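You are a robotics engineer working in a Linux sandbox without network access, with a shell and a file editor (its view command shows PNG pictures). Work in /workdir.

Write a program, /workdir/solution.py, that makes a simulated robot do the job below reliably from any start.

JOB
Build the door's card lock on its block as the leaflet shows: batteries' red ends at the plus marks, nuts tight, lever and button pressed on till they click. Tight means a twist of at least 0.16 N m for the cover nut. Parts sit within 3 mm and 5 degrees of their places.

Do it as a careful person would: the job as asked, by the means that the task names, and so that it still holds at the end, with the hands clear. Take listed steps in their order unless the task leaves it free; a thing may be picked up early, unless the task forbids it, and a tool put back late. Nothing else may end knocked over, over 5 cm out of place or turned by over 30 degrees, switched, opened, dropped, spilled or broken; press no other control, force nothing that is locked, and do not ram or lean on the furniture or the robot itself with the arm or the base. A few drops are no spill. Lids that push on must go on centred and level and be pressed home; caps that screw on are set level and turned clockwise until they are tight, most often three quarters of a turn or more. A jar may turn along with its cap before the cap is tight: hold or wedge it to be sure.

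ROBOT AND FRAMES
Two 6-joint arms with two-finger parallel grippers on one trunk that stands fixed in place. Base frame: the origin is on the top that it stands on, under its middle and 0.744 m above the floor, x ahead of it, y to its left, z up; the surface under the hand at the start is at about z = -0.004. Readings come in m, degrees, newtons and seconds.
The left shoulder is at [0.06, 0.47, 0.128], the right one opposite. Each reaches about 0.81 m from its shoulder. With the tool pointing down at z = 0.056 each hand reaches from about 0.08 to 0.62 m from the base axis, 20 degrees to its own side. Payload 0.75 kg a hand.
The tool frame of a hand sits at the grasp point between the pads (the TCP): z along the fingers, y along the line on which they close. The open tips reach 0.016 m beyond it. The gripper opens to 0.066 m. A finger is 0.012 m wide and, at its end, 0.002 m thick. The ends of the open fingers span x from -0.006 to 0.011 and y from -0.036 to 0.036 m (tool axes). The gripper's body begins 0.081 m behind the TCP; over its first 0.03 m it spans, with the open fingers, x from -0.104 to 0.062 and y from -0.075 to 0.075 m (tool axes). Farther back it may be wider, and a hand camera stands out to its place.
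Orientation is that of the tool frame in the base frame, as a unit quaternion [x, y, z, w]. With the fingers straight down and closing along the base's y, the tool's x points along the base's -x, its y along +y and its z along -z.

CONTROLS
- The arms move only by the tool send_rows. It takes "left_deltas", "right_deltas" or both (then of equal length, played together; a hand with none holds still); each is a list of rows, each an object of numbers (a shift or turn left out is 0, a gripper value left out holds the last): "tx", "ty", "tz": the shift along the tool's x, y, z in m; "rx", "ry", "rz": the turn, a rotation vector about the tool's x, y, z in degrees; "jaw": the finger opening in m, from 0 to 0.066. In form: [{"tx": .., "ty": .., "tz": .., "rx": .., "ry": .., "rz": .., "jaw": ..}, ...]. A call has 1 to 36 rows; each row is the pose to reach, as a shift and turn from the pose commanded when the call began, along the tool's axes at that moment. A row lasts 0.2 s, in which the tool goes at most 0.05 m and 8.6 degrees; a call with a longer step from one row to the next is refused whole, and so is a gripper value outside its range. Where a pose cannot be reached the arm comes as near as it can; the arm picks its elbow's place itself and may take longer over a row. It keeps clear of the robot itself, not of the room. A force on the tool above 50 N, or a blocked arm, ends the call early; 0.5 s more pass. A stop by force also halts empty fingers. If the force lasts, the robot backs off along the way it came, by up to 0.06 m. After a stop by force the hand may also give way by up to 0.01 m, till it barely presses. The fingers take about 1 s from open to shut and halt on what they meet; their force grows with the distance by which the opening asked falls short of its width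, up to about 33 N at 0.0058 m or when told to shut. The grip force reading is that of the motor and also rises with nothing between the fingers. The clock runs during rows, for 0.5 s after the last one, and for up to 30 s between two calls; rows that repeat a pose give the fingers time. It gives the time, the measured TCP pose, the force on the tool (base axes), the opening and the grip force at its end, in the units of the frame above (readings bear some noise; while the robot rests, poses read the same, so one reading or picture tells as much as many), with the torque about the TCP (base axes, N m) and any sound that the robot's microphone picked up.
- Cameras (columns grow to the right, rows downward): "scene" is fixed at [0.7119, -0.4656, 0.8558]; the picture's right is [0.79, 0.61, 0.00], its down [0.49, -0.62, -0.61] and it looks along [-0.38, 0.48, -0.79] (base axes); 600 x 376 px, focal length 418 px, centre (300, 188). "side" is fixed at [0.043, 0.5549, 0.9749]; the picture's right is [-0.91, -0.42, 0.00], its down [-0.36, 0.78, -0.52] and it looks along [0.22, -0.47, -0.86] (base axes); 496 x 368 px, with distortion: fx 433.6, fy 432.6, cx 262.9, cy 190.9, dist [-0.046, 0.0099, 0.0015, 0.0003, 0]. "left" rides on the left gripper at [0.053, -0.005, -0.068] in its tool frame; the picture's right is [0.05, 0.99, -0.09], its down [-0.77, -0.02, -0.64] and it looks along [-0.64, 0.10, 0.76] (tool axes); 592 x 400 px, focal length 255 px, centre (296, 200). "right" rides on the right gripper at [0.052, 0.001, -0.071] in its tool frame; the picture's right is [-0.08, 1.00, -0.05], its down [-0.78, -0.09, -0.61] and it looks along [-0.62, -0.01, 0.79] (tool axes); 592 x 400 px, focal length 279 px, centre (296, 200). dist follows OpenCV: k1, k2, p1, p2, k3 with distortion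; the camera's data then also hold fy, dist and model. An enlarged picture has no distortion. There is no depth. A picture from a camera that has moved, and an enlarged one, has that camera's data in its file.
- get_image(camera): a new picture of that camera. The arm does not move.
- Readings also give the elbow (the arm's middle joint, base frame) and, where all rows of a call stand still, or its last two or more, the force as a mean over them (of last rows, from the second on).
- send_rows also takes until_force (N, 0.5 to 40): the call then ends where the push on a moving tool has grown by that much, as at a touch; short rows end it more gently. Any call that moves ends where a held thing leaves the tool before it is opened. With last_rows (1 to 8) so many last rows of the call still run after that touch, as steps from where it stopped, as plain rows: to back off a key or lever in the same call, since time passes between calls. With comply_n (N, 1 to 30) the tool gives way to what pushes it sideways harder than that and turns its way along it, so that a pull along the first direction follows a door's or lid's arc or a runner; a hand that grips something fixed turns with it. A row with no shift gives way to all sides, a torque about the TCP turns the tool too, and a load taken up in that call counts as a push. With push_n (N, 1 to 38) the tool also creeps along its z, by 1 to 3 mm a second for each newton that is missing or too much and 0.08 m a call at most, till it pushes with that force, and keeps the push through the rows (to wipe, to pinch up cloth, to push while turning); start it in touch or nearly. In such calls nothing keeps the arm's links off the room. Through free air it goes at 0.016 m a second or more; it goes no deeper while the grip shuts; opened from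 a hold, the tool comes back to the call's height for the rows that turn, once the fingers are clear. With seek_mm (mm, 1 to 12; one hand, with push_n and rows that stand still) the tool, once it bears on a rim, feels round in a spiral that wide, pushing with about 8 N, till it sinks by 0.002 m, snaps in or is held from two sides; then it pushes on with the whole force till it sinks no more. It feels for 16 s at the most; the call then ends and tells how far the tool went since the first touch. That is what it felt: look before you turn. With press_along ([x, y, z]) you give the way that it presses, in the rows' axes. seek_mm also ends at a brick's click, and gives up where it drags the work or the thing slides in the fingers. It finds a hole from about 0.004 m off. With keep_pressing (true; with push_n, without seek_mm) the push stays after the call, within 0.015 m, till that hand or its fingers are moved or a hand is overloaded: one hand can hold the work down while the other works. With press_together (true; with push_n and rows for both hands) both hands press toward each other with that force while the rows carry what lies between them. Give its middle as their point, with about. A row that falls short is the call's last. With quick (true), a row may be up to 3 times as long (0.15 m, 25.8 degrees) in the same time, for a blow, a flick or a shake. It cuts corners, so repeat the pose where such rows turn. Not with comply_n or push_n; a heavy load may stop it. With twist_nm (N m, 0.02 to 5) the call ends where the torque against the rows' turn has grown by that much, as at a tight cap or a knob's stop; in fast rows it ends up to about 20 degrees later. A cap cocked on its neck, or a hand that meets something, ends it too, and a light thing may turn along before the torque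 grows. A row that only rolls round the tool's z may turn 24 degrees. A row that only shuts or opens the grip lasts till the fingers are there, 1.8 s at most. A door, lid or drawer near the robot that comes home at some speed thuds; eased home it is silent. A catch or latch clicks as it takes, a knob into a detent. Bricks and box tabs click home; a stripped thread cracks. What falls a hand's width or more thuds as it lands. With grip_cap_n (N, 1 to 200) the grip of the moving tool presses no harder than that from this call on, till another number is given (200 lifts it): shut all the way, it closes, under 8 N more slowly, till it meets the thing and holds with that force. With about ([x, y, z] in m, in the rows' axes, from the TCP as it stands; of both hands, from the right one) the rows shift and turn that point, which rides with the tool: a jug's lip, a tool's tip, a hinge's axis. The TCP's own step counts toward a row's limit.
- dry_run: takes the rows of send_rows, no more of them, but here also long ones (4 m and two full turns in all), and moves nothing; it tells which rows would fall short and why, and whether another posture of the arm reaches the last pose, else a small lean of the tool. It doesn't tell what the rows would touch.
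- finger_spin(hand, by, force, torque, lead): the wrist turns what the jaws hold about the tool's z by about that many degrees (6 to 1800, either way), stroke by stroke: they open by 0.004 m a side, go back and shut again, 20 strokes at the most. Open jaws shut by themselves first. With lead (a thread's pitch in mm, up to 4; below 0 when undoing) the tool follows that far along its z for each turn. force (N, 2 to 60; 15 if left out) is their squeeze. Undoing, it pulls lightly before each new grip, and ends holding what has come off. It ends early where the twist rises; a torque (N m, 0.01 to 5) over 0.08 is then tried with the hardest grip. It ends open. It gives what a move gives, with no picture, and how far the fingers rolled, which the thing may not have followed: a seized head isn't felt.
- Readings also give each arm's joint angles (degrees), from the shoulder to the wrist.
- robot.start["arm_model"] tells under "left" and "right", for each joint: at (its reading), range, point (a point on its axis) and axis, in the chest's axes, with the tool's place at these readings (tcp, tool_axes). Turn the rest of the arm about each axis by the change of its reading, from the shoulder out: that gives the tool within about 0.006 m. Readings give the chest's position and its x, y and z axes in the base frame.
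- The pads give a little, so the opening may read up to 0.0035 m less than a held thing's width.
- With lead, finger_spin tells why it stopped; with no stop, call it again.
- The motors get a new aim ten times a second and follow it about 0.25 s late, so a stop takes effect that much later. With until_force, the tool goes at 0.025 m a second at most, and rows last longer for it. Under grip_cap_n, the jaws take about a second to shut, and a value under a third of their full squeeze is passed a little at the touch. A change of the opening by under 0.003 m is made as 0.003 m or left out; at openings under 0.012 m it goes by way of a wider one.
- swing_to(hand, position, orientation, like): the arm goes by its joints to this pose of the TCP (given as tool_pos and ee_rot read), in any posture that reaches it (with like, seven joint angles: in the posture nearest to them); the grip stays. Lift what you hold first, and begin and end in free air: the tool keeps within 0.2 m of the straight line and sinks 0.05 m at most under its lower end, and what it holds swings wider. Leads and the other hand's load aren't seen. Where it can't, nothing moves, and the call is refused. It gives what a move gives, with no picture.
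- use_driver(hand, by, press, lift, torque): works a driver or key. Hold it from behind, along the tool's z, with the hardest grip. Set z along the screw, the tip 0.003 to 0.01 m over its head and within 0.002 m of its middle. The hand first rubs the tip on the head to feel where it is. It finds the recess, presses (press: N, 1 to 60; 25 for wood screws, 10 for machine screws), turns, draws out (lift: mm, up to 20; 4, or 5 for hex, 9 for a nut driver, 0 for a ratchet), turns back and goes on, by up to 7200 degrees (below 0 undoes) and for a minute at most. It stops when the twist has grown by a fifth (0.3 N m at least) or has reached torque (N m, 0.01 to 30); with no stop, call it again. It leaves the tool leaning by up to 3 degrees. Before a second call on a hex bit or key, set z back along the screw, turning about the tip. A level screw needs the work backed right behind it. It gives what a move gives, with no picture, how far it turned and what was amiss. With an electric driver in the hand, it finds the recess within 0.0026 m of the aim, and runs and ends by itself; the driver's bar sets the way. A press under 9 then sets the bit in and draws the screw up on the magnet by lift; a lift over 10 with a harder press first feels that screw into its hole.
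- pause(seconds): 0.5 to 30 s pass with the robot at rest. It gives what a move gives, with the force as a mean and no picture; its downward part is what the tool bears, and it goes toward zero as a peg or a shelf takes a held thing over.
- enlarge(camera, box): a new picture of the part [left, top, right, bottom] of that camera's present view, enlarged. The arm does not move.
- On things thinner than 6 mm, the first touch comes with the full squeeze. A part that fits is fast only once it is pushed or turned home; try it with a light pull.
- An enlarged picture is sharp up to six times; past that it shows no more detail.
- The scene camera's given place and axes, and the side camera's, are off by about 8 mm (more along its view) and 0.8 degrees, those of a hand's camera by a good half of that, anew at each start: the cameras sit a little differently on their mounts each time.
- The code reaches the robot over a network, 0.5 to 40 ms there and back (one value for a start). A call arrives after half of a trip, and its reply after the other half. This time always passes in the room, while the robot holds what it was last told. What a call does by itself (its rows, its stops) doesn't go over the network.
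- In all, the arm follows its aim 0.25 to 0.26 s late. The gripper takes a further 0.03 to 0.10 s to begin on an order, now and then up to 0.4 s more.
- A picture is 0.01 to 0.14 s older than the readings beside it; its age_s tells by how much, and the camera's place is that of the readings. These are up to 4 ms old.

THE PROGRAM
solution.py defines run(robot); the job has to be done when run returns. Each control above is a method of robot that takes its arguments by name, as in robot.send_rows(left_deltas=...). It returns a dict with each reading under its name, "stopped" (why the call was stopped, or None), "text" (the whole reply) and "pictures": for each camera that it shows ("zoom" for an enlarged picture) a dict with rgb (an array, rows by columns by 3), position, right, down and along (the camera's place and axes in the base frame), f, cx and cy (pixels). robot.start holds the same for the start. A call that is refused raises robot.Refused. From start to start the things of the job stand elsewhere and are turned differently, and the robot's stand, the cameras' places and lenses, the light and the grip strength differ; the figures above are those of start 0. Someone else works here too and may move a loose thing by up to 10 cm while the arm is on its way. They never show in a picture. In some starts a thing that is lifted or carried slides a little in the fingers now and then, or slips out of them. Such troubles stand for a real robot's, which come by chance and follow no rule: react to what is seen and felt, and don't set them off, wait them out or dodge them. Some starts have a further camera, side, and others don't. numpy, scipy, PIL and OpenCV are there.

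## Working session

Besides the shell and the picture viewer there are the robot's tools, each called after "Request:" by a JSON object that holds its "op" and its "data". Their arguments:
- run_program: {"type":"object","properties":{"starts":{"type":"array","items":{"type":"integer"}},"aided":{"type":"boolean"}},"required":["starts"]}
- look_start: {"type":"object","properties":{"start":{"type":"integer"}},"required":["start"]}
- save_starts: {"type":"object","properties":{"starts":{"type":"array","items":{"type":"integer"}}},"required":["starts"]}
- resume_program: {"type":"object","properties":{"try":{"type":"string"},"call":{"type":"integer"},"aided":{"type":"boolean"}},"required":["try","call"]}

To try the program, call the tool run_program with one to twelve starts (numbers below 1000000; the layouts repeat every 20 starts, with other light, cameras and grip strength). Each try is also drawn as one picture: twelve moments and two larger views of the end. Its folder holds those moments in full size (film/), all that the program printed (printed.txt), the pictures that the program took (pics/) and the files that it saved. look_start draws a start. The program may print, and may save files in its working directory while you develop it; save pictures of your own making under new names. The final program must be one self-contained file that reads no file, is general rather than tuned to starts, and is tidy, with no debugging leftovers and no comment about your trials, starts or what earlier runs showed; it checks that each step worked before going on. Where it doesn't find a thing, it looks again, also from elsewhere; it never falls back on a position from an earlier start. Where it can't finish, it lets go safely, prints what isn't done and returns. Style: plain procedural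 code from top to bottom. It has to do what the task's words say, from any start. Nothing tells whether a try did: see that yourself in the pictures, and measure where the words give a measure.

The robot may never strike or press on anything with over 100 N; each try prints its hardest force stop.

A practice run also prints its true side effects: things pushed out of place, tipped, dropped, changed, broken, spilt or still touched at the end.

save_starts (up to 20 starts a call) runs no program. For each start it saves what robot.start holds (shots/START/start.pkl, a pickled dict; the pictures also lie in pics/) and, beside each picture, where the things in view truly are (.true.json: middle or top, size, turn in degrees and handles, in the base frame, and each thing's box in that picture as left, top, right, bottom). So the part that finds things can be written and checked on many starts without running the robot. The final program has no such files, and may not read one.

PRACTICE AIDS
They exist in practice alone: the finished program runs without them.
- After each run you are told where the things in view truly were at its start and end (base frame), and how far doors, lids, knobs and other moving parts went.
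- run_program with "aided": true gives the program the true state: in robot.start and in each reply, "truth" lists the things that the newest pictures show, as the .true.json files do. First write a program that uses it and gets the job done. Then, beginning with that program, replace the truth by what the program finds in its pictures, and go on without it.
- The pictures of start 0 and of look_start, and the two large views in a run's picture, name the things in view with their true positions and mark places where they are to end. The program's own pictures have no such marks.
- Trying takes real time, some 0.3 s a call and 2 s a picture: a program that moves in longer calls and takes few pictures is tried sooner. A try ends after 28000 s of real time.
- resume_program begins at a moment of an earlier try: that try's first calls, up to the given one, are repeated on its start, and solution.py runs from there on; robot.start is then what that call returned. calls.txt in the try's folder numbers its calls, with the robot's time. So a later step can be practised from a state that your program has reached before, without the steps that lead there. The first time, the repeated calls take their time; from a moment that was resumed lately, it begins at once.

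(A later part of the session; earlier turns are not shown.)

```bash
cd /workdir && python3 dev/build.py dev/hooks.py dev/x6.py ATTEMPTS=8 && cat dev/x6.py && df -h /workdir | tail -1 && cat src/j_start.py src/d_parts.py
```

```text
2448 lines
@wrapfn('run')
def _(f,robot):
    try: f(Spy(robot))
    except Exception: log(traceback.format_exc()); print('CRASH')
    log('END cpu %.0f'%time.process_time())
/dev/vda        252G   13G   69G  16% /

# ---------------------------------------------------------------- getting to know the arms and the block

def study_block(work, arm):
    """Looks at the block from several sides, to find it and the errors in this arm's readings."""
    side, count = arm['side'], 0
    for x, yaw, tilt, bank, far in ((60, -10, -10, 0, 0.29), (60, -70, -20, 0, 0.26), (100, -120, -5, 10, 0.24), (80, -30, -30, -15, 0.24),
                                    (90, 30, 0, -15, 0.24), (70, -40, 0, -20, 0.21), (110, 150, 25, 0, 0.22), (110, -170, 20, 15, 0.22)):
        q = joints_for(arm, view_pose(arm, carry(work['block'], (-side * x * MM, 0, 0)), yaw * side, tilt, bank * side, far))
        if joint_room(q) < 0:
            continue
        follow(arm, sweep(arm, arm['q'], q))
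        known = bool(work['views'])
        seen, share = find_block(arm, snap(arm), work['block'], 0.04 if known else 0.13, range(-8, 9, 2) if known else range(-21, 22, 3))
        if share > 0.42:
            if not known:
                pose = camera_at(arm) @ seen
                work['block'] = shift(pose[:3, 3]) @ turn(EZ, heading(pose[:3, 0]))
            work['views'].append((arm, arm['q'], seen))
            calibrate_arms(work)
            count += 1
    if count < 2:
        raise Trouble('the block was not found')


def get_ready(work):
    """Finds each hand camera's true place, the errors of the arms and the block."""
    for arm in work['arms'].values():
        follow(arm, sweep(arm, arm['q'], joints_for(arm, parking_pose(arm))))
        find_mount(arm)
    for arm in work['arms'].values():
        study_block(work, arm)
        work['board'] = work['block']
        park(work, arm)


# ---------------------------------------------------------------- the job

ATTEMPTS = 8


def clear_hands(work):
    for arm in work['arms'].values():
        for _ in range(3):
            with contextlib.suppress(Trouble):
                clear_hand(work, arm)
                break


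def see_through(work, step):
    """Does a step, beginning it afresh after each trouble, and then rather with another hold.

    After a second trouble the part may lie anyhow, as after a fall."""
    work['fallen'] = None
    for attempts_left in range(ATTEMPTS, 0, -1):
        work['holds'] = []
        try:
            return do_step(work, step)
        except Trouble as trouble:
            if attempts_left == 1:
                raise
            print(f'Once more: {trouble}.')
            work['failed holds'] += work['holds'][-1:]
            if attempts_left < ATTEMPTS:
                work['fallen'] = step['kind']
            clear_hands(work)


def run(robot):
    about = shift(0.4, 0.03, 0.052) @ turn(EZ, -90)
    work = {'arms': {name: new_arm(robot, name) for name in ('left', 'right')}, 'block': about, 'board': about,
            'views': [], 'holds': [], 'failed holds': [], 'fallen': None,
            'items': [{'kind': step['kind'], 'pose': None, 'step': None, 'lost at': []} for step in STEPS]}
    to_do = list(STEPS)
    try:
        get_ready(work)
        find_parts(work)
        while to_do:
            see_through(work, to_do[0])
            to_do.pop(0)
        print('The lock is built.')
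    except Trouble as trouble:
        print(f"Stopped because {trouble}.  Not fitted: {', '.join(step['kind'] for step in to_do)}.")
        clear_hands(work)
    for arm in work['arms'].values():
        with contextlib.suppress(Trouble):
            park(work, arm)

# ---------------------------------------------------------------- the lock's parts and the work board
# The block's frame has its origin on the middle of the steel plate, x towards the battery end and the label at -y.
# Each part's frame sits at its foot and is turned as the part is in the finished lock.

BOARD_TOP, TABLE_TOP, COVER_TOP = -46, -57, 29
SPINDLE_STAND = (-240, 50)
NUT_PITCH = 0.8 * MM
TWIST_LEAST, TWIST_AIM = 0.16, 0.215  # N m: what counts as tight, and that with a margin
SPINDLE_X, BOLT_X, STUD_X, HOLDER_X, READER_X, SLOT_PITCH, SPINDLE_DEPTH = -55, -102, 136, 87, 30, 17.8, 20


def pin(x, y, size, height, tip, foot=0):
    return [disc(x, y, size, foot, height - 2, rims='' if foot else 'bottom'), round_hole(x, y, tip, height)]


def bores(ys, size, height):
    return [round_hole(0, y, size, z, face) for y in ys for z, face in ((height, EZ), (0, -EZ))]


BLOCK = shape(
    box(0, 0, 340, 110, BOARD_TOP, -2, 1.5, 'top sides'), box(0, 0, 292.1, 55.1, -2, 0, 0, 'top'),
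    patch(SPINDLE_X, 0, 8.7, 8.7, 0), *pin(BOLT_X, 0, 5.9, 38, 3.6),
    *[p for x in (-STUD_X, STUD_X) for p in [disc(x, 0, 8.9, 0, 26), *pin(x, 0, 4.9, 39, 3, 26)]],
    *[p for x, y in ((-12, 14), (-12, -14), (24, 18), (24, -18), (53.5, 0), (120.5, 0)) for p in pin(x, y, 3.9, 9, 1.6)])
BOARD = shape(box(0, -60, 778, 328, TABLE_TOP, BOARD_TOP))
TABLE = shape(box(0, 0, 3000, 3000, TABLE_TOP - 40, TABLE_TOP))
FIXTURES = shape(
    box(*SPINDLE_STAND, 32, 32, BOARD_TOP, BOARD_TOP + 22), box(-316, -175, 12, 30, BOARD_TOP, BOARD_TOP + 22),
    *[box(x, y + side, 6, 3, BOARD_TOP, BOARD_TOP + 3) for x in (226, 264) for y in (-50, 0, 50) for side in (-7.5, 7.5)])
LEAFLET = shape(*[moved(piece, shift(0, 110 * MM, TABLE_TOP * MM) @ turn(EX, -30))
                  for piece in (box(0, 6, 426, 12, 0, 302), box(0, 60, 330, 120, 0, 302))])
ROBOT_FEET = shape(
    disc(0, 0, 116, -20, 10), disc(0, 0, 106, 0, 52), box(0, 0, 76, 76, 0, 110), disc(-15, 0, 70, 110, 200),
    *[p for y in (470, -470)
      for p in (box(60, y, 218, 218, -20, 2), disc(60, y, 218, 0, 14), disc(60, y, 136, 0, 75), disc(60, y, 116, 75, 170))])


def holder_shape():
    pieces = [box(0, 0, 54.4, 54, 0, 3.7, 0, 'bottom')]
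    for side in (1, -1):
        pieces += [box(side * 27.25, 0, 2.6, 54.1, 0, 15.4), box(0, side * 26.2, 52, 1.7, 0, 10.3, 0, 'top'),
                   box(0, side * 8.9, 52, 2.45, 0, 10.1, 0, 'top'), box(side * 33.2, 0, 9.2, 15.2, 0, 3.3, 0, 'top'),
                   round_hole(side * 33.5, 0, 6, 3.3)]
    for y, plus in ((SLOT_PITCH, 17.2), (0, -17.2), (-SLOT_PITCH, 17.2)):
        pieces += [patch(plus, y, 13.5, 11.2, 3.8), patch(-plus, y, 8.4, 2.2, 3.8)]
    return shape(*pieces)


def cover_shape():
    """The strokes printed on the reader fix the cover lengthwise when its holes are out of view."""
    strokes = ((6, -10.5, -7.5), (31.1, -14.5, -3.3), (43.1, -14.5, -3.3), (45.5, -12.5, -5.3), (53.9, -10.5, -7.5),
               *[(x, 7, 11) for x in (15.8, 26.5, 33.5, 44.2)])
    return shape(box(0, 0, 300.3, 63.1, 0, 30.8), box(READER_X, 0, 84.8, 35.9, 28, 41.5, 3),
                 *[round_hole(x, 0, size, 30.8) for x, size in ((-STUD_X, 6.4), (BOLT_X, 8.8), (SPINDLE_X, 13.3), (STUD_X, 6.4))],
                 *[mark(line((x, y0, 41.4), (x, y1, 41.4), EZ, EZ)) for x, y0, y1 in strokes])


def nut_shape():
    slopes = np.radians(np.arange(5, 35, 6))
    out = np.c_[np.sin(slopes), 0 * slopes, np.cos(slopes)]
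    dome = mark(edge_rows(15.9 * out + 1.1 * EZ, np.cross(EY, out), out @ turn(EZ, 15)[:3, :3], out @ turn(EZ, -15)[:3, :3], 0.01))
    knurl = mark(line((10, 0.35, 1), (10, 0.35, 13), EX, EX)[::3])
    return shape(disc(0, 0, 19.8, 0, 14.2, rims='bottom'), toothed(20.1, 19.15, 24, 0.26, 0.8, 14.2), round_hole(0, 0, 17.85, 14.2),
                 round_hole(0, 0, 5.6, 0, -EZ), *[moved(piece, turn(EZ, by)) for by in range(0, 360, 30) for piece in (dome, knurl)])


def lever_shape():
    """The lever mirrors too much to be fitted by its tones, so it goes by hue; its short ends count twice."""
    handle = box(0, -44.4, 21.2, 110.3, 22, 36, 3)
    ends = mark(handle['edges'][np.abs(handle['edges'][:, 3]) > 0.9])
    return dict(shape(disc(0, 0, 42, 0, 3.4), disc(0, 0, 24, 8, 22, rims=''), handle, ends), by='hues')


def new_grip(width, low, height, yaws, x=0, y=0, fits=True, cant=0):
    """A way to hold a part: the fingers close at these yaws, on a line that slopes by cant, bear on it at a height and reach down to low.

    fits says that the part can go into the lock in this grip; any other serves only to move it to a free spot."""
    return {'width': width * MM, 'low': low * MM, 'at': np.array([x, y, height]) * MM, 'yaws': yaws, 'fits': fits, 'cant': cant}


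def dots(xs, ys, z):
    return np.array([(x, y, z) for x in xs for y in ys]) * MM


def swivels(*angles, x=0):
    """Turns about the upright through x (mm)."""
    return [shift(x * MM, 0, 0) @ turn(EZ, by) @ shift(-x * MM, 0, 0) for by in angles]


def rolls(about_x=(), about_y=()):
    return [turn(EX, by) for by in about_x] + [turn(EY, by) for by in about_y]


ALONG, ACROSS, ROUND = (0, 180), (90, 270), tuple(np.arange(0, 360, 15))

# period: the turn about z that leaves a part as it was, 0 for any.  twins: further turns that leave it looking nearly so.
# middle: its middle (mm).  tips, overhangs: the tilts at which it can also rest, on the flat and over the board's edge.
# tumbles: the further ways in which it can lie after a fall.  rescues: the further grips by which it is turned back from them.
# socket: the size of a blind hole in its foot, and the height of the opposite face.  top: the spots and yaws at which it is pressed home.
PARTS = {
    'spindle': {
        'body': shape(box(0, 0, 7.7, 7.7, 0, 68, 0, 'sides bottom'), patch(0, 0, 7.3, 7.3, 68)),
        'period': 90, 'middle': (0, 0, 34), 'tips': (90,), 'grips': [new_grip(8, 50, 58, ALONG + ACROSS)],
        'rescues': [new_grip(8, height - 8, height, ALONG + ACROSS, fits=False) for height in (44, 30, 16)]},
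    'cassette': {
        'body': shape(disc(0, 0, 43.8, 0, 11.2, rims='bottom'), round_hole(0, 0, 42.5, 12), patch(0, 0, 8.7, 8.7, 12)),
        'period': 90, 'twins': swivels(22.5, 45, 67.5), 'middle': (0, 0, 6), 'overhangs': (16, 24, 32), 'weight': 0.8,
        'grips': [new_grip(44, 2, 7, ROUND)], 'tumbles': rolls([90])},
    'bush': {
        'body': shape(disc(0, 0, 24, 0, 13), round_hole(0, 0, 6.85, 13)),
        'period': 0, 'middle': (0, 0, 6.5), 'tips': (90,), 'overhangs': (30, 42), 'grips': [new_grip(24, 2.5, 8, ROUND)],
        'rescues': [new_grip(13, 3.5, 6.5, ROUND, fits=False, cant=90)]},
    'wheel': {
        'body': shape(disc(0, 0, 31, 0, 12, rims=''), toothed(32.1, 28.15, 16, 0.26, 0.75, 12), patch(0, 0, 8.7, 8.7, 12)),
        'period': 90, 'twins': swivels(22.5, 45, 67.5), 'middle': (0, 0, 6), 'overhangs': (23, 33),
        'grips': [new_grip(31, 2, 7, tuple(np.arange(11.25, 360, 22.5)))], 'tumbles': rolls([90])},
    'motor': {
        'body': shape(box(0, 0, 21.8, 39.8, 0, 5.8), box(0, 0, 21.8, 18.8, 5.9, 21, 3.85), *bores((14.05, -14.05), 5.65, 5.8)),
        'period': 180, 'middle': (0, 0, 10.5), 'overhangs': (18, 30),
        'grips': [new_grip(19, 11, 14.5, ALONG), new_grip(22, 8, 13.5, ACROSS)],
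        'tumbles': rolls([125, 180], [90]), 'rescues': [new_grip(40, 0.5, 3.5, ALONG, fits=False)]},
    'circuit': {
        'body': shape(box(0, 0, 35.6, 47.7, 0, 4), box(-2, 0, 18, 22, 4, 17, 1), box(13.5, 0, 6.8, 17.8, 4, 10.9), *bores((18, -18), 5.9, 4),
                      *[patch(x, y, 4.1, 2.1, 4.9) for x in (-14, -8, 10) for y in (-20, -15, 15, 20)]),
        'period': 360, 'twins': swivels(180), 'middle': (0, 0, 8.5), 'overhangs': (14, 23),
        'grips': [new_grip(22, 7, 12, ALONG, -2), new_grip(18, 12, 16.5, ACROSS, -2, fits=False)],
        'tumbles': rolls([135, 180, -135], [125, -120]), 'rescues': [new_grip(48, 0, 3, ALONG, fits=False), new_grip(36, 0, 3, ACROSS, fits=False)]},
    'holder': {
        'body': holder_shape(), 'period': 360, 'twins': swivels(90, 180, 270), 'middle': (0, 0, 7.7), 'overhangs': (11, 18),
        'grips': [new_grip(54, 2, 6.5, ALONG), new_grip(57, 6, 11, ACROSS, fits=False)], 'tumbles': rolls([90, 180, -90])},
    'battery': {
        'body': shape(*[moved(p, shift(0, 0, 7 * MM) @ turn(EY, 90)) for p in (disc(0, 0, 14, -25, 23.9), band(14, 12))]),
        'period': 360, 'twins': swivels(180), 'middle': (0, 0, 7), 'overhangs': (16,),
        'grips': [new_grip(14, 3.5, 7, ALONG), *[new_grip(50, 3, 7, ACROSS, fits=False, cant=cant) for cant in (0, 4, -4)],
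                  *[new_grip(14, 2.5 + abs(cant) / 12, 7, ALONG, x, fits=False, cant=cant)
                    for x in (-18, 18) for cant in (0, 7, -7, 14, -14)]],
        'top': (dots((0, -16, 16), (0,), 14), ALONG)},
    'cover': {
        'body': cover_shape(), 'period': 360, 'twins': swivels(180) + swivels(180, x=READER_X), 'middle': (0, 0, 21), 'weight': 4.5,
        'grips': [new_grip(36, 32.5, 36.5, ALONG, 4)]},
    'nut': {
        'body': nut_shape(), 'period': 0, 'twins': swivels(5, 10), 'middle': (0, 0, 8.5), 'tips': (90, 126, 180), 'overhangs': (36,),
        'socket': (5.6, 14.2), 'grips': [new_grip(20, 3, 8.5, ROUND)]},
    'lever': {
        'body': lever_shape(), 'period': 360, 'middle': (0, -39.5, 18), 'tips': (8, 16, 23), 'weight': 1.5,
        'grips': [new_grip(22, 23, 29, ACROSS, 0, -16)], 'release gap': 14 * MM, 'top': (dots((0,), (-2, 2), 36), ROUND),
        'tumbles': rolls([180], [108, -108]), 'rescues': [new_grip(42, 0, 3, ALONG, fits=False)]},
    'button': {
        'body': shape(disc(0, 0, 21.9, 0, 12, rims='bottom'), disc(0, 0, 25.9, 11.5, 23, 2.3), round_hole(0, 0, 22.5, 23),
                      round_hole(0, 0, 6.6, 0, -EZ)),
        'period': 0, 'middle': (0, 0, 11.5), 'tips': (80, 180), 'overhangs': (32,), 'socket': (6.6, 23),
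        'grips': [new_grip(26, 10, 17, ROUND)], 'top': (dots((0,), (0,), 23), ROUND),
        'rescues': [new_grip(23, 8.5, 11.5, ROUND, fits=False, cant=90)]},
}

# Shares of red, green and blue light, and points of each part that show them.
HUES = {'red': (0.6, 0.15, 0.25), 'brass': (0.52, 0.4, 0.08), 'blue': (0.15, 0.29, 0.56),
        'plain': (0.35, 0.31, 0.34), 'green': (0.23, 0.51, 0.26)}
PAINT = {
    'spindle': [('plain', dots((-1, 1), (-1, 1), 68))],
    'cassette': [('plain', dots((-12, 12), (-12, 0, 12), 12))],
    'bush': [('red', dots((-6, 6), (-5, 0, 5), 9))],
    'wheel': [('plain', dots((-8, 8), (-7, 0, 7), 12))],
    'motor': [('brass', dots((-7, 7), (-17, 17), 5.8)), ('plain', dots((-5, 5), (-3, 3), 21))],
    'circuit': [('plain', dots((-6, 2), (-6, 6), 17))],
    'holder': [('red', dots((13, 21), (-21, -14.5, 14.5, 21), 4)), ('plain', dots((-4, 4), (-18, 0, 18), 4))],
    'battery': [('blue', dots((-20, -12, -4, 4), (0,), 7)), ('red', dots((17, 20), (-2, 2), 10))],
    'cover': [('brass', dots((-120, -80, -35, 90, 115), (-18, 18), 31)), ('plain', dots((0, 20, 40, 60), (-10, 10), 42))],
    'nut': [('plain', dots((-4, 4), (-4, 0, 4), 11))],
    'lever': [('brass', dots((-6, 6), (-92, -70, -48, -26, 0), 30))],
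    'button': [('brass', ring(0, 0, 20, 21)[::4, :3])],
}
UNDERSIDES = {'motor': 'brass', 'circuit': 'green', 'holder': 'plain'}
# The score above which a sighting of each kind is trusted.  Half of it will do for want of a better one.
SURE = {'spindle': 0.42, 'cassette': 0.36, 'bush': 0.46, 'wheel': 0.44, 'motor': 0.44, 'circuit': 0.34, 'holder': 0.38, 'battery': 0.38,
        'cover': 0.45, 'nut': 0.3, 'lever': 0.34, 'button': 0.3}


def finger_pieces(opening, sections, edges=range(12)):
    """Both fingers in the tool's frame, from their sections: x from and to, y from and to beyond the pad, z."""
    pieces = []
    for side in (1, -1):
        rings = [(np.array([[x1, y0, z], [x0, y0, z], [x0, y1, z], [x1, y1, z]]) + (0, opening / 2 / MM, 0)) * (1, side, 1)
                 for x0, x1, y0, y1, z in sections]
        pieces += [wedge(a, b, edges) for a, b in zip(rings, rings[1:])]
    return pieces


FINGER = ((-1.2, 8.65, 0, 1.5, 16), (-14.4, 15.7, 3.7, 17.6, -20), (-21, 19, 7, 33, -42), (-24, 25, 8, 27, -62))


@functools.lru_cache(maxsize=None)
def hand_bulk(millimetres):
    """The fingers at this opening with their pads, their rail, the gripper's body, its camera and the wrist."""
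    sections = ((-2.5, 9, 0, 2, 16), (-15, 17, 0, 19, -20), (-24, 25, 0, 28, -42), (-30, 30, 0, 30, -56), (-24, 24, 0, 30, -78))
    return shape(*finger_pieces(millimetres * MM, sections), box(0, 0, 26, 155, -105, -77), box(-8, 0, 66, 52, -91, -81),
                 box(-42, 0, 148, 52, -146, -91), box(48, 0, 40, 30, -100, -64), disc(0, 0, 70, -250, -146))


def new_step(kind, x, y, z, entry, yaw=0, **more):
    """A step of the leaflet: where the part's foot ends up (mm), how far above that it meets its pin or hole, how hard it is pressed."""
    return {'kind': kind, 'seat': shift(x * MM, y * MM, z * MM) @ turn(EZ, yaw), 'entry': entry * MM, 'hover': (entry + 20) * MM,
            'forces': (14, 22, 28), **more}


STEPS = [
    new_step('spindle', SPINDLE_X, 0, -SPINDLE_DEPTH, SPINDLE_DEPTH),
    new_step('cassette', SPINDLE_X, 0, 0, 68 - SPINDLE_DEPTH, on='spindle'),
    new_step('bush', BOLT_X, 0, 0, 38),
    new_step('wheel', SPINDLE_X, 0, 12, 56 - SPINDLE_DEPTH, on='spindle'),
    new_step('motor', -12, 0, 0, 9),
    new_step('circuit', 24, 0, 0, 9),
    new_step('holder', HOLDER_X, 0, 0, 9),
    # A battery is let go with the fingertips above the slot's walls, where they cannot wedge and lift the holder, and is then pressed home.
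    *[new_step('battery', HOLDER_X, side * SLOT_PITCH, 3, 13, 0 if side else 180, on='holder', lowest=14.2 * MM, bite=2 * MM,
           tilts=range(-32, 33, 8), forces=(2,)) for side in (1, 0, -1)],
    new_step('cover', 0, 0, -2, 24, hover=72 * MM, first_view=2, then=13 * MM, play=1.7 * MM),
    *[new_step('nut', side * STUD_X, 0, COVER_TOP, 10, tilts=(0,), bite=2.5 * MM, roll=140, forces=()) for side in (1, -1)],
    new_step('lever', SPINDLE_X, 0, COVER_TOP, 39 - SPINDLE_DEPTH, on='spindle', clicks=True, faint=True, droops=(4, 8), forces=(3, 10, 16)),
    new_step('button', BOLT_X, 0, COVER_TOP, 9, clicks=True, forces=(3, 10, 18, 26))]
```

```bash
cd /workdir && cat src/i_work.py
```

```text
# ---------------------------------------------------------------- taking and putting parts

def lose(item, pose):
    item['pose'], item['step'] = None, None
    item['lost at'].append(middle_of(item['kind'], pose))


def take_hold(work, item, goal):
    """Grips a part with the hand and hold that suit its goal.  Gives that arm, and where it is to put the part."""
    kind = item['kind']
    for _ in range(4):
        before, plan = item['pose'], plan_move(work, item, goal)
        if plan:
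            arm, grip, hold, stop = plan
            take_turn(work, arm)
            arm['jaw'] = approach(arm, before @ hold, grip['width'], obstacles(work, [item]))[1]
            work['holds'].append(before @ hold)
            travel(work, arm, lifted(before @ hold, PICK_RISE))
        else:
            arm = nearer_arm(work, item)
            look_from_elsewhere(work, arm, middle_of(kind, before))
        score = measure(work, arm, item)
        if not score:
            lose(item, before)
            raise Trouble(f'the {kind} is not where it was')
        if plan and close_to(before @ hold, item['pose'] @ hold, 10 * MM, 8):
            break
    else:
        lose(item, before)
        raise Trouble(f'no hand can take the {kind} as it lies')
    top = carry(item['pose'], body_of(item)['points'])[:, 2].max() - carry(item['pose'] @ hold, (0, 0, FINGER_TIP))[2]
    glide(arm, lifted(item['pose'] @ hold, top + 8 * MM))
    before = item['pose']
    if not measure(work, arm, item, score) or np.linalg.norm(gap(before @ hold, item['pose'] @ hold)[:3]) > 4 * MM:
        raise Trouble(f'the {kind} has moved')
    settle(arm, item['pose'] @ hold, 1.0 * MM, 0.006)
    set_jaw(arm, 0, FULL_GRIP if stop is goal or 'weight' in PARTS[kind] else LIGHT_GRIP)
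    if arm['opening'] > grip['width'] + 1.5 * MM:
        set_jaw(arm, 0)
    in_hand, pinch = inverse(tool_at(arm)) @ item['pose'], carry(inverse(hold), grip['at'])
    in_hand = shift(0, -carry(in_hand, grip['at'])[1], 0) @ in_hand
    arm['held'] = {'item': item, 'pose': in_hand, 'pinch': pinch, 'width': grip['width']}
    check_grip(arm)
    return arm, stop


def held_down(arm):
    return arm['force'][2] < -14 - arm['load']


def lift_off(work, arm):
    """Lifts the part that was just gripped, unless it is caught.  The spindle is first turned square with the hole of its stand."""
    item, careful = arm['held']['item'], 12 * MM
    if np.linalg.norm(carry(inverse(work['board']), item['pose'][:3, 3])[:2] / MM - SPINDLE_STAND) < 12:
        item['pose'] = nearest_turn(item['kind'], frame(work['board'][:3, :3], item['pose'][:3, 3]), item['pose'])
        glide(arm, item['pose'] @ inverse(arm['held']['pose']), free=False)
        careful = 24 * MM
    start, arm['load'] = tool_at(arm), PARTS[item['kind']].get('weight', 0)
    for height, pace in ((careful, 0.005), (PICK_RISE, 0.012)):
        if glide(arm, lifted(start, height), pace, free=height > careful)['stopped'] or held_down(arm):
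            glide(arm, start, 0.005, free=False)
            raise Trouble(f"the {item['kind']} is caught")
    measure_held(arm, held_picture(arm))


def check_grip(arm):
    if not -4.5 * MM < arm['opening'] - arm['held']['width'] < 2.5 * MM:
        raise Trouble(f"the {arm['held']['item']['kind']} is not in the fingers as it should be")


def held_picture(arm, also=()):
    """A picture of the part in the fingers, and of some further points."""
    points = carry(tool_at(arm) @ arm['held']['pose'], body_of(arm['held']['item'])['points'])
    return snap(arm, np.vstack([around(points, 8 * MM), *also]))


def measure_held(arm, picture):
    """Updates the pose of the part in the fingers from a picture.

    That it has swung or slid is believed only where that fits clearly better."""
    check_grip(arm)
    held, eye, screens = arm['held'], inverse(arm['mount']), [finger_screen(arm)]
    body, expected = body_of(held['item']), eye @ held['pose']
    closing, pinch = eye[:3, 1], carry(eye, held['pinch']) - expected[:3, 3]
    seen, share = fit([picture], body, expected, screens, 2.2 * MM + 0.02 * body['radius'], stiffness(0.7, 0.5, 0.8, 1.2, closing, pinch))
    for slide, count in ((0.7, 8), (7, 16)):
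        other = fit_widely(picture, body, expected, screens, 4 * MM, stiffness(slide, 0.6, 12, 1.5, closing, pinch), count)
        seen, share = other if other[1] > 1.1 * share + 0.02 else (seen, share)
    if share < 0.5 * SURE[held['item']['kind']]:
        raise Trouble(f"the {held['item']['kind']} can't be made out in the fingers")
    held['pose'] = arm['mount'] @ seen


def lock_shape(work):
    """The block with the parts that are on it so far, in the block's frame."""
    back = inverse(work['block'])
    return joined([(BLOCK, np.eye(4))] + [(body_of(item), back @ item['pose']) for item in work['items'] if item['step']])


def measure_lock(work, arm, picture, spread, loose=None):
    """Trims the arm's reckoning, which may be off by about spread (mm), so that it agrees with a picture of the lock.

    The held part or a loose one may hide some of it.  Says whether the lock was made out."""
    screens, lock, camera = [finger_screen(arm)], lock_shape(work), camera_at(arm)
    if arm['held']:
        screens.append((body_of(arm['held']['item']), inverse(arm['mount']) @ arm['held']['pose'], 1.5 * MM))
    if loose:
        screens.append((body_of(loose), inverse(camera) @ loose['pose'], 1.5 * MM))
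    expected, tool = inverse(camera) @ work['block'], inverse(arm['mount'])[:3, 3]
    prior = stiffness(spread, spread, 0.2 * spread, 0.15 * spread, camera[2, :3], tool - expected[:3, 3])
    seen, share = fit([picture], lock, expected, screens, (1 + spread) * MM, prior)
    if spread > 1:
        below = expected @ shift(carry(inverse(expected), tool) * (1, 1, 0))
        turned = [below @ turn(EZ, yaw) @ inverse(below) @ expected for yaw in np.arange(-6, 7, 1.5)]
        tries = search(picture, lock, turned, below, 20 * MM, MM, screens)
        pushed = [fit([picture], lock, pose, screens, 2.5 * MM, prior) for _, pose in tries]
        seen, share, _ = max([(seen, share, 0.07), *((pose, part, 0) for pose, part in pushed)], key=lambda f: f[1] + f[2])
    if share > 0.3:
        arm['trim'] = work['block'] @ inverse(seen) @ inverse(camera) @ arm['trim']
    return share > 0.3


def follow_block(work, arm):
    """Where the trim is too large to be the arm's error, takes it that the block has been pushed."""
    back, here = inverse(arm['trim']), tool_at(arm)[:3, 3]
    push = shift((carry(back, here) - here) * (1, 1, 0) + here) @ turn(EZ, heading(back[:3, 0])) @ shift(-here)
    if np.linalg.norm(carry(push, here) - here) > 3 * MM or abs(heading(push[:3, 0])) > 1:
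        work['block'], arm['trim'] = push @ work['block'], push @ arm['trim']
        for item in work['items']:
            if item['step']:
                item['pose'] = push @ item['pose']


def goal_of(work, step):
    """Where a step's part belongs, given how the part that carries it has come to sit."""
    pose = work['block'] @ step['seat']
    for item in work['items']:
        if item['step'] and item['kind'] == step.get('on'):
            meant = work['block'] @ item['step']['seat']
            pose = nearest_turn(item['kind'], item['pose'], meant) @ inverse(meant) @ pose
    return dict(step, pose=pose)


def let_go(arm, height):
    """Opens the fingers a little, or more if one catches, and takes the hand up."""
    held = arm['held']
    held['item']['pose'], arm['held'], arm['load'] = tool_at(arm) @ held['pose'], None, 0
    for wider in (0, 10 * MM, 20 * MM):
        set_jaw(arm, held['width'] + PARTS[held['item']['kind']].get('release gap', RELEASE_GAP) + wider)
        start = tool_at(arm)
        glide(arm, lifted(start, 14 * MM), 0.005, free=False)
        if arm['force'][2] > -8 or gap(start, tool_at(arm))[2] > 5 * MM:
            break
        glide(arm, start, 0.005, free=False)
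    else:
        raise Trouble(f"the fingers won't come off the {held['item']['kind']}")
    glide(arm, lifted(start, height), 0.008)


def seat_for_held(work, arm, goal):
    """The pose in which to put down the held part, or None.  The fingers may come a little nearer to things than was planned."""
    held = arm['held']
    return best_seat(work, arm, held['item'], goal, inverse(held['pose']) @ shift(0, 0, -2 * MM), held['width'] - 2 * MM)[1]


def clings(arm, held):
    """Whether a part that was held and let go is seen to hang on one of the pads."""
    kind, body, eye, screens = held['item']['kind'], body_of(held['item']), inverse(arm['mount']), [finger_screen(arm)]
    picture = snap(arm, around(carry(tool_at(arm) @ held['pose'], body['points']), 12 * MM))
    poses = [eye @ shift(0, side * (arm['opening'] - held['width']) / 2, 0) @ held['pose'] for side in (1, -1)]
    fits = [fit([picture], body, pose, screens, 2.5 * MM, stiffness(1.5, 1.5, 5, 5))[0] for pose in poses]
    return max(support(picture, body, pose, screens) for pose in fits) > 0.8 * SURE[kind]


def put_down(work, arm, stop):
    """Stands the held part on a free spot.  One that clings to a pad is wiped off against the ground."""
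    held, seat = arm['held'], seat_for_held(work, arm, stop)
    if seat is None:
        raise Trouble(f"the {held['item']['kind']} can't be put down as it is held")
    travel(work, arm, lifted(seat @ inverse(held['pose']), stop['hover']))
    with contextlib.suppress(Trouble):
        measure_held(arm, held_picture(arm))
    glide(arm, lifted(seat @ inverse(held['pose']), 6 * MM))
    glide(arm, lifted(seat @ inverse(held['pose']), -1.5 * MM), 0.003, free=False)
    relax(arm)
    item, down = held['item'], tool_at(arm)
    let_go(arm, 16 * MM)
    item['pose'] = rested(work, item['kind'], seat @ lean(EZ, stop['pose'][:3, 2] @ seat[:3, :3]))
    for _ in range(5):
        if not clings(arm, held):
            break
        glide(arm, lifted(down, -3 * MM), 0.004, free=False)
        set_jaw(arm, arm['jaw'] + 3 * MM)
        glide(arm, lifted(down, 16 * MM), 0.005, free=False)
    glide(arm, lifted(down, PICK_RISE), 0.008)


def over_seat(arm, seat, height):
    """The tool's pose that has the held part at a height over its seat."""
    pose = arm['held']['pose']
    if PARTS[arm['held']['item']['kind']]['period'] == 0:
        pose = nearest_turn(arm['held']['item']['kind'], pose, inverse(tool_at(arm)) @ seat)
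    return seat @ shift(0, 0, height) @ inverse(pose)


def offset_from(arm, seat):
    """Where the held part's foot is in its seat's frame."""
    return (inverse(seat) @ tool_at(arm) @ arm['held']['pose'])[:3, 3]


def look_at_seat(work, arm, seat, spread):
    picture = held_picture(arm, [around(seat[:3, 3], 35 * MM)])
    measure_held(arm, picture)
    return measure_lock(work, arm, picture, spread)


def come_over(work, arm, goal, seat):
    """Takes the held part over its seat, with the arm's reckoning trimmed there or, if the part hides the lock, beside it."""
    for aside in (0, 50, 80)[goal.get('first_view', 0):]:
        travel(work, arm, shift(goal['hover'] * EZ - aside * MM * work['block'][:3, 1]) @ seat @ inverse(arm['held']['pose']))
        if look_at_seat(work, arm, seat, 3):
            if aside:
                glide(arm, over_seat(arm, seat, goal['hover']))
            return
    raise Trouble("the lock can't be made out")


def enter(work, arm, seat, entry, above, bite, play):
    """Lines the held part up by eye from above the height at which it meets a pin or hole, and lowers it past that height.

    Where it sits up, it is tried again, and then a little to each side."""
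    closing = tool_at(arm)[:3, 1]
    for along, across in ((0, 0), (0, 0), (1, 0), (-1, 0), (0, 1), (0, -1), (2, 0), (-2, 0)):
        aim = shift(play * (along * np.cross(closing, EZ) + across * closing)) @ seat
        glide(arm, over_seat(arm, aim, entry + above))
        look_at_seat(work, arm, seat, 0.6)
        for shares in ((0.6, 0.3), (1, 0.6, 0.3), (1, 0.6, 0.3)):
            for share in shares:
                glide(arm, over_seat(arm, aim, entry + share * above), 0.004)
            if np.linalg.norm(offset_from(arm, aim)[:2]) < 1.4 * play:
                break
        glide(arm, over_seat(arm, aim, entry - bite - 3.5 * MM), 0.003, free=False)
        check_grip(arm)
        if offset_from(arm, seat)[2] < entry - bite:
            return
    raise Trouble(f"the {arm['held']['item']['kind']} won't go into its place")


def insert(work, arm, goal):
    """Brings the held part over its place and lowers it till it sits.  Gives the pose that it is to have.

    What goes on the spindle meets it as that stands, and is then turned square with the block."""
    held, leaning, play, arm['clicked'] = arm['held'], seat_for_held(work, arm, goal), goal.get('play', 0.9 * MM), False
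    if leaning is None:
        raise Trouble(f"the {goal['kind']} can't be put in as it is held")
    seat = squared(goal['kind'], leaning)
    held['pose'] = held['pose'] @ inverse(leaning) @ seat
    come_over(work, arm, goal, seat)
    enter(work, arm, seat, goal['entry'], 8 * MM, goal.get('bite', 3.5 * MM), play)
    if 'then' in goal:
        enter(work, arm, seat, goal['then'], 4 * MM, 9 * MM, play)
    if goal.get('on') == 'spindle':
        seat = frame(nearest_turn(goal['kind'], work['block'] @ goal['seat'], seat)[:3, :3], seat[:3, 3])
    if goal['forces']:
        home = over_seat(arm, seat, max(work['block'][2, 3] + goal.get('lowest', -1) - tip_height(over_seat(arm, seat, 0)), 0))
        if gap(home, tool_at(arm))[2] > 0 or 'lowest' not in goal:
            glide(arm, home, 0.006, free=False)
            bear_down(arm, home, goal['forces'], -4 * MM if goal.get('clicks') else 1.2 * MM)
    return seat


def bear_down(arm, goal, forces, within, most=39):
    """Presses harder and harder, till something clicks, the tool is within so much of a pose's height or the force reads most.

    Then eases off, and gives how high over that pose the tool was at the hardest."""
    def push(force):
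        return press(arm, shift(0, 0, min(gap(goal, tool_at(arm))[2], 0)) @ goal, force + arm['load'])['stopped']

    for force in forces:
        stopped, height = push(force), gap(goal, tool_at(arm))[2]
        if stopped or arm['clicked'] or np.linalg.norm(arm['force']) > most or height < within:
            break
    if arm['clicked']:
        send(arm, [{'tz': 0}] * 15)
        push(2.5 - arm['load'])
    else:
        relax(arm)
    return height


def pressing_poses(work, item):
    """The handiest arm for pressing a part home, and its tool's poses with the fingertips on each of the part's spots once it is there."""
    (spots, yaws), options = PARTS[item['kind']]['top'], []
    things = obstacles(work, [other for other in work['items'] if other['kind'] in (item['kind'], 'holder')])
    spots = np.c_[carry(item['pose'], spots)[:, :2], carry(work['block'] @ item['step']['seat'], spots)[:, 2]]
    for arm, yaw, tilt in itertools.product(work['arms'].values(), yaws, range(-24, 25, 8)):
        facing = turn(EZ, heading(item['pose'][:3, 0]) + yaw) @ turn(EY, tilt) @ DOWN
        poses = [shift(spot) @ facing @ shift(5 * MM * np.sign(tilt) - PAD_MIDDLE, 0, -FINGER_TIP) for spot in spots]
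        way = np.abs(joints_for(arm, poses[0]) - arm['q']).max() / 200 + 2 * arm['parked']
        effort = max(strain(arm, pose, 35 * MM) for pose in poses) + way
        options.append((effort, functools.partial(squeeze, arm, poses[0], 3 * MM, things), (arm, poses)))
    choice = cheapest(options)[1]
    if choice is None:
        raise Trouble(f"the {item['kind']} can't be pressed")
    return choice


def tamp(work, item, most):
    """Presses a part home with the nearly shut fingertips, spot by spot, till the force reads most.

    Gives the arm that did it, and whether the part clicked or, if it is not one that clicks, was felt to be down at both ends."""
    (arm, poses), clicks, heights = pressing_poses(work, item), item['step'].get('clicks'), []
    take_turn(work, arm)
    set_jaw(arm, 3 * MM)
    travel(work, arm, shift(0, 0, 25 * MM) @ poses[0])
    measure_lock(work, arm, snap(arm, around(item['pose'][:3, 3], 60 * MM)), 2)
    for goal in poses:
        settle(arm, shift(0, 0, (12 if heights else 15) * MM) @ goal, 1.2 * MM)
        arm['clicked'] = False
        glide(arm, shift(0, 0, 1 * MM) @ goal, 0.004, free=False)
        heights.append(bear_down(arm, goal, (8, 16, 23, 29, 34, 38, 42)[bool(heights):], -5 * MM if clicks else 0.8 * MM, most))
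        glide(arm, shift(0, 0, 12 * MM) @ goal, 0.005, free=False)
        if clicks and arm['clicked']:
            break
    arm['jaw'] = OPEN
    glide(arm, lifted(poses[0], 35 * MM))
    return arm, arm['clicked'] if clicks else all(-3.5 * MM < height < 2 * MM for height in heights[1:])


def stroke(arm, centre, free_run, twist, running):
    """Grips a nut and turns it about its axis, as far as the wrist goes or till it is tight.  Gives the most twist that it took.

    The steps shorten as the degrees of free run are used up and as the twist grows.  running collects the readings while it runs easily."""
    set_jaw(arm, 0)
    start, end = shift(-centre) @ tool_at(arm), 161 - arm['sense'] * arm['q'][5]
    turned, most = 0, 0
    while turned < end - 2 and most < TWIST_AIM and arm['opening'] > 15 * MM:
        by = np.clip((free_run - turned) / 9, 18, 165) if max(twist, most) < 0.06 else max((TWIST_AIM - twist) / 0.016, 3)
        angles = ramp(turned, min(turned + by, end), 7)
        poses = [shift(centre - EZ * NUT_PITCH * a / 360) @ turn(EZ, -a) @ start for a in angles]
        if follow(arm, [joints_for(arm, pose) for pose in poses], free=False)['stopped']:
            break
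        turned, twist = angles[-1], twist_on(arm, 0) - np.median(running)
        if twist > 0.06:
            twist = twist_on(arm, 3) - np.median(running)
        if twist > 0.08:
            most, end = max(most, twist), min(end, turned + 60)
        else:
            running.append(twist_on(arm, 0))
    return most


def reach_back(arm, item):
    """Opens the fingers from a nut, winds the wrist back and sets them round the nut where it is now seen."""
    grip = PARTS['nut']['grips'][0]
    set_jaw(arm, grip['width'] + 18 * MM)
    if arm['lost']:
        regain_track(arm)
    roll(arm, -165 - arm['sense'] * arm['q'][5])
    camera = camera_at(arm)
    picture = snap(arm, around(middle_of('nut', item['pose']), 25 * MM))
    poses = [inverse(camera) @ item['pose'] @ twin for twin in (np.eye(4), *PARTS['nut']['twins'])]
    fits = [fit([picture], body_of(item), pose, [finger_screen(arm)], 3 * MM, stiffness(3, 1, 10, 0.3, camera[2, :3])) for pose in poses]
    seen, share = max(fits, key=lambda f: f[1])
    if share < 0.35:
        raise Trouble('the nut is not on its stud')
    item['pose'] = frame(item['pose'][:3, :3], (camera @ seen)[:3, 3])
    hold = hold_pose(grip, heading(-tool_at(arm)[:3, 0]), 0)
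    settle(arm, shift(item['pose'][:3, 3] + 1 * MM * EZ) @ hold, 1.0 * MM)
    relax(arm)


def tighten(work, arm, seat):
    """Screws the held nut down its stud till it is tight, at first under a light push, and takes the hand off it."""
    item, in_hand, running, twists = arm['held']['item'], arm['held']['pose'], [0.04, 0.05], [0]
    item['pose'], arm['held'], arm['load'] = seat @ shift(offset_from(arm, seat)), None, -3
    for _ in range(15):
        height = item['pose'][2, 3] - seat[2, 3]
        twists.append(stroke(arm, item['pose'][:3, 3], height / NUT_PITCH * 360, twists[-1], running))
        if arm['load']:
            item['pose'], arm['load'] = frame(seat[:3, :3], (tool_at(arm) @ in_hand)[:3, 3]), 0
            relax(arm)
        else:
            item['pose'] = shift(0, 0, -np.clip(height, 0, 0.8 * NUT_PITCH)) @ item['pose']
        if twists[-1] >= TWIST_AIM or sum(twist > TWIST_LEAST for twist in twists) == 3:
            set_jaw(arm, OPEN)
            glide(arm, lifted(tool_at(arm), 40 * MM), 0.008, free=False)
            return
        reach_back(arm, item)
    raise Trouble("the nut won't get tight")


def measure_seated(work, arm, item, seat, droops):
    """Looks at a part that was put into the lock at a seat (block frame).  Gives a score for the sighting, and its pose in that frame."""
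    body = body_of(item)
    picture = snap(arm, around(carry(work['block'] @ seat, body['points']), 25 * MM))
    item['pose'] = work['block'] @ seat
    measure_lock(work, arm, picture, 1.5, item)
    follow_block(work, arm)
    camera, seat = camera_at(arm), work['block'] @ seat
    screens, eye, up = screens_for(work, arm, seat[:3, 3], [item]), inverse(camera), camera[2, :3]
    home = fit([picture], body, eye @ seat, screens, 2 * MM, stiffness(0.6, 0.4, 4, 0.7, up))
    amiss = [shift(0, 0, z * MM) for z in (2, 6, 10)] + [turn(EX, by) for by in droops]
    others = [fit_widely(picture, body, eye @ seat @ off, screens, 2 * MM, stiffness(1.2, 3, 6, 4, up)) for off in amiss]
    other = max(others, key=lambda f: f[1])
    seen = other[0] if other[1] > 1.12 * home[1] + 0.03 else home[0]
    return likeness(picture, item['kind'], seen, screens), squared(item['kind'], inverse(work['block']) @ camera @ seen)


def sits(step, seat, pose):
    """Whether a step's part is at its seat.  One that is pressed home afterwards may stand proud: that it is down is felt or heard then."""
    aside, proud, askew = (4 * MM, max(step['entry'], 10 * MM), 11) if 'top' in PARTS[step['kind']] else (2.5 * MM, 2.5 * MM, 4.5)
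    off = gap(seat, nearest_turn(step['kind'], pose, seat))
    return np.linalg.norm(off[:2]) < aside and abs(off[2]) < proud and np.linalg.norm(off[3:]) < np.radians(askew)


def check_seated(work, arm, item, step, seat):
    """Books a part as fitted if it is seen to sit at a seat (block frame), at the latest from another side."""
    kind, item['step'], best = item['kind'], None, (0, seat)
    enough = SURE[kind] * (0.3 if step.get('faint') else 0.5)
    for again in (False, True):
        if again:
            look_from_elsewhere(work, arm, middle_of(kind, work['block'] @ seat))
        score, pose = measure_seated(work, arm, item, seat, step.get('droops', ()))
        if sits(step, seat, pose) and score > max(enough, 0.6 * best[0]):
            item['pose'], item['step'] = work['block'] @ shift(0, 0, seat[2, 3] - pose[2, 3]) @ pose, step
            return
        best = max(best, (score, pose), key=lambda sighting: sighting[0])
    item['pose'], work['fallen'] = work['block'] @ best[1], kind
    if best[0] < enough:
        lose(item, item['pose'])
    raise Trouble(f'the {kind} does not sit as it should')


def next_part(work, step, goal):
    """The part to use for a step: the one that it was begun with, or else the handiest loose one, from the right."""
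    items = [item for item in work['items'] if item['kind'] == step['kind'] and (item['step'] is None or item['step'] is step)]
    items = [item for item in items if item['pose'] is not None]
    if not items:
        raise Trouble(f"no {step['kind']} was found")
    return min(items, key=lambda item: (not aloft(work, middle_of(item['kind'], item['pose'])),
                                        best_move(work, item, holds_on(work, item, item['pose']), goal)[0] > 9, item['pose'][1, 3]))


def bring(work, item, goal):
    """Takes a part to its goal, by way of free spots if need be, and keeps hold of it.  Gives the arm and the part's due pose."""
    for _ in range(5):
        arm, stop = take_hold(work, item, goal)
        if item['kind'] == 'nut' and np.linalg.norm(item['pose'][:3, 3] - goal['pose'][:3, 3]) < 7 * MM:
            return arm, goal['pose']
        lift_off(work, arm)
        if stop is goal:
            return arm, insert(work, arm, goal)
        put_down(work, arm, stop)
    raise Trouble(f"the {item['kind']} can't be brought to its place")


def do_step(work, step):
    """Fits one part, and makes sure that it sits.  One that was lost is sought first, and left where it is if it fell into its place."""
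    goal, lost = goal_of(work, step), [item for item in missing(work) if item['kind'] == step['kind']]
    if lost:
        find_parts(work, *lost[0]['lost at'][-1:])
    item = next_part(work, step, goal)
    item['step'] = None
    if step['kind'] == 'nut':
        arm, seat = bring(work, item, goal)
        tighten(work, arm, seat)
    elif lost and sits(step, goal['pose'], item['pose']):
        arm, seat = nearer_arm(work, item), nearest_turn(item['kind'], goal['pose'], item['pose'])
        look_from_elsewhere(work, arm, middle_of(item['kind'], seat))
        arm['clicked'] = False
    else:
        arm, seat = bring(work, item, goal)
        let_go(arm, max(goal['hover'], 40 * MM))
    seat = inverse(work['block']) @ seat
    check_seated(work, arm, item, step, seat)
    if 'top' not in PARTS[step['kind']] or step.get('clicks') and arm['clicked']:
        return
    for most in (36, 41, 46, 46):
        arm, home = tamp(work, item, most)
        check_seated(work, arm, item, step, seat)
        if home:
            return
    raise Trouble(f"the {item['kind']} won't go home")


def clear_hand(work, arm):
    """After trouble, stands what the hand still holds on a free spot, unless it is caught, and takes the hand up."""
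    held = arm['held']
    if held:
        set_jaw(arm, 0)
    start = tool_at(arm)
    if held and arm['opening'] > 4 * MM and (start @ held['pose'])[2, 3] > held['item']['pose'][2, 3] + 6 * MM:
        rise(arm, 45 * MM)
        if not held_down(arm):
            rise(arm, 25 * MM)
            with contextlib.suppress(Trouble):
                measure_held(arm, held_picture(arm))
        for spot in () if held_down(arm) else free_spots(work, held['item']) + [held['item']['pose']]:
            stop = {'pose': spot, 'hover': 30 * MM}
            if seat_for_held(work, arm, stop) is not None:
                return put_down(work, arm, stop)
        glide(arm, start, 0.005, free=False)
    if held:
        lose(held['item'], tool_at(arm) @ held['pose'])
        arm['held'], arm['load'], work['fallen'] = None, 0, held['item']['kind']
    if tool_at(arm)[2, 3] < work['block'][2, 3] + 0.09:
        set_jaw(arm, arm['opening'] + (10 * MM if arm['jaw'] < arm['opening'] - 2 * MM else 0))
        rise(arm, 45 * MM)
```

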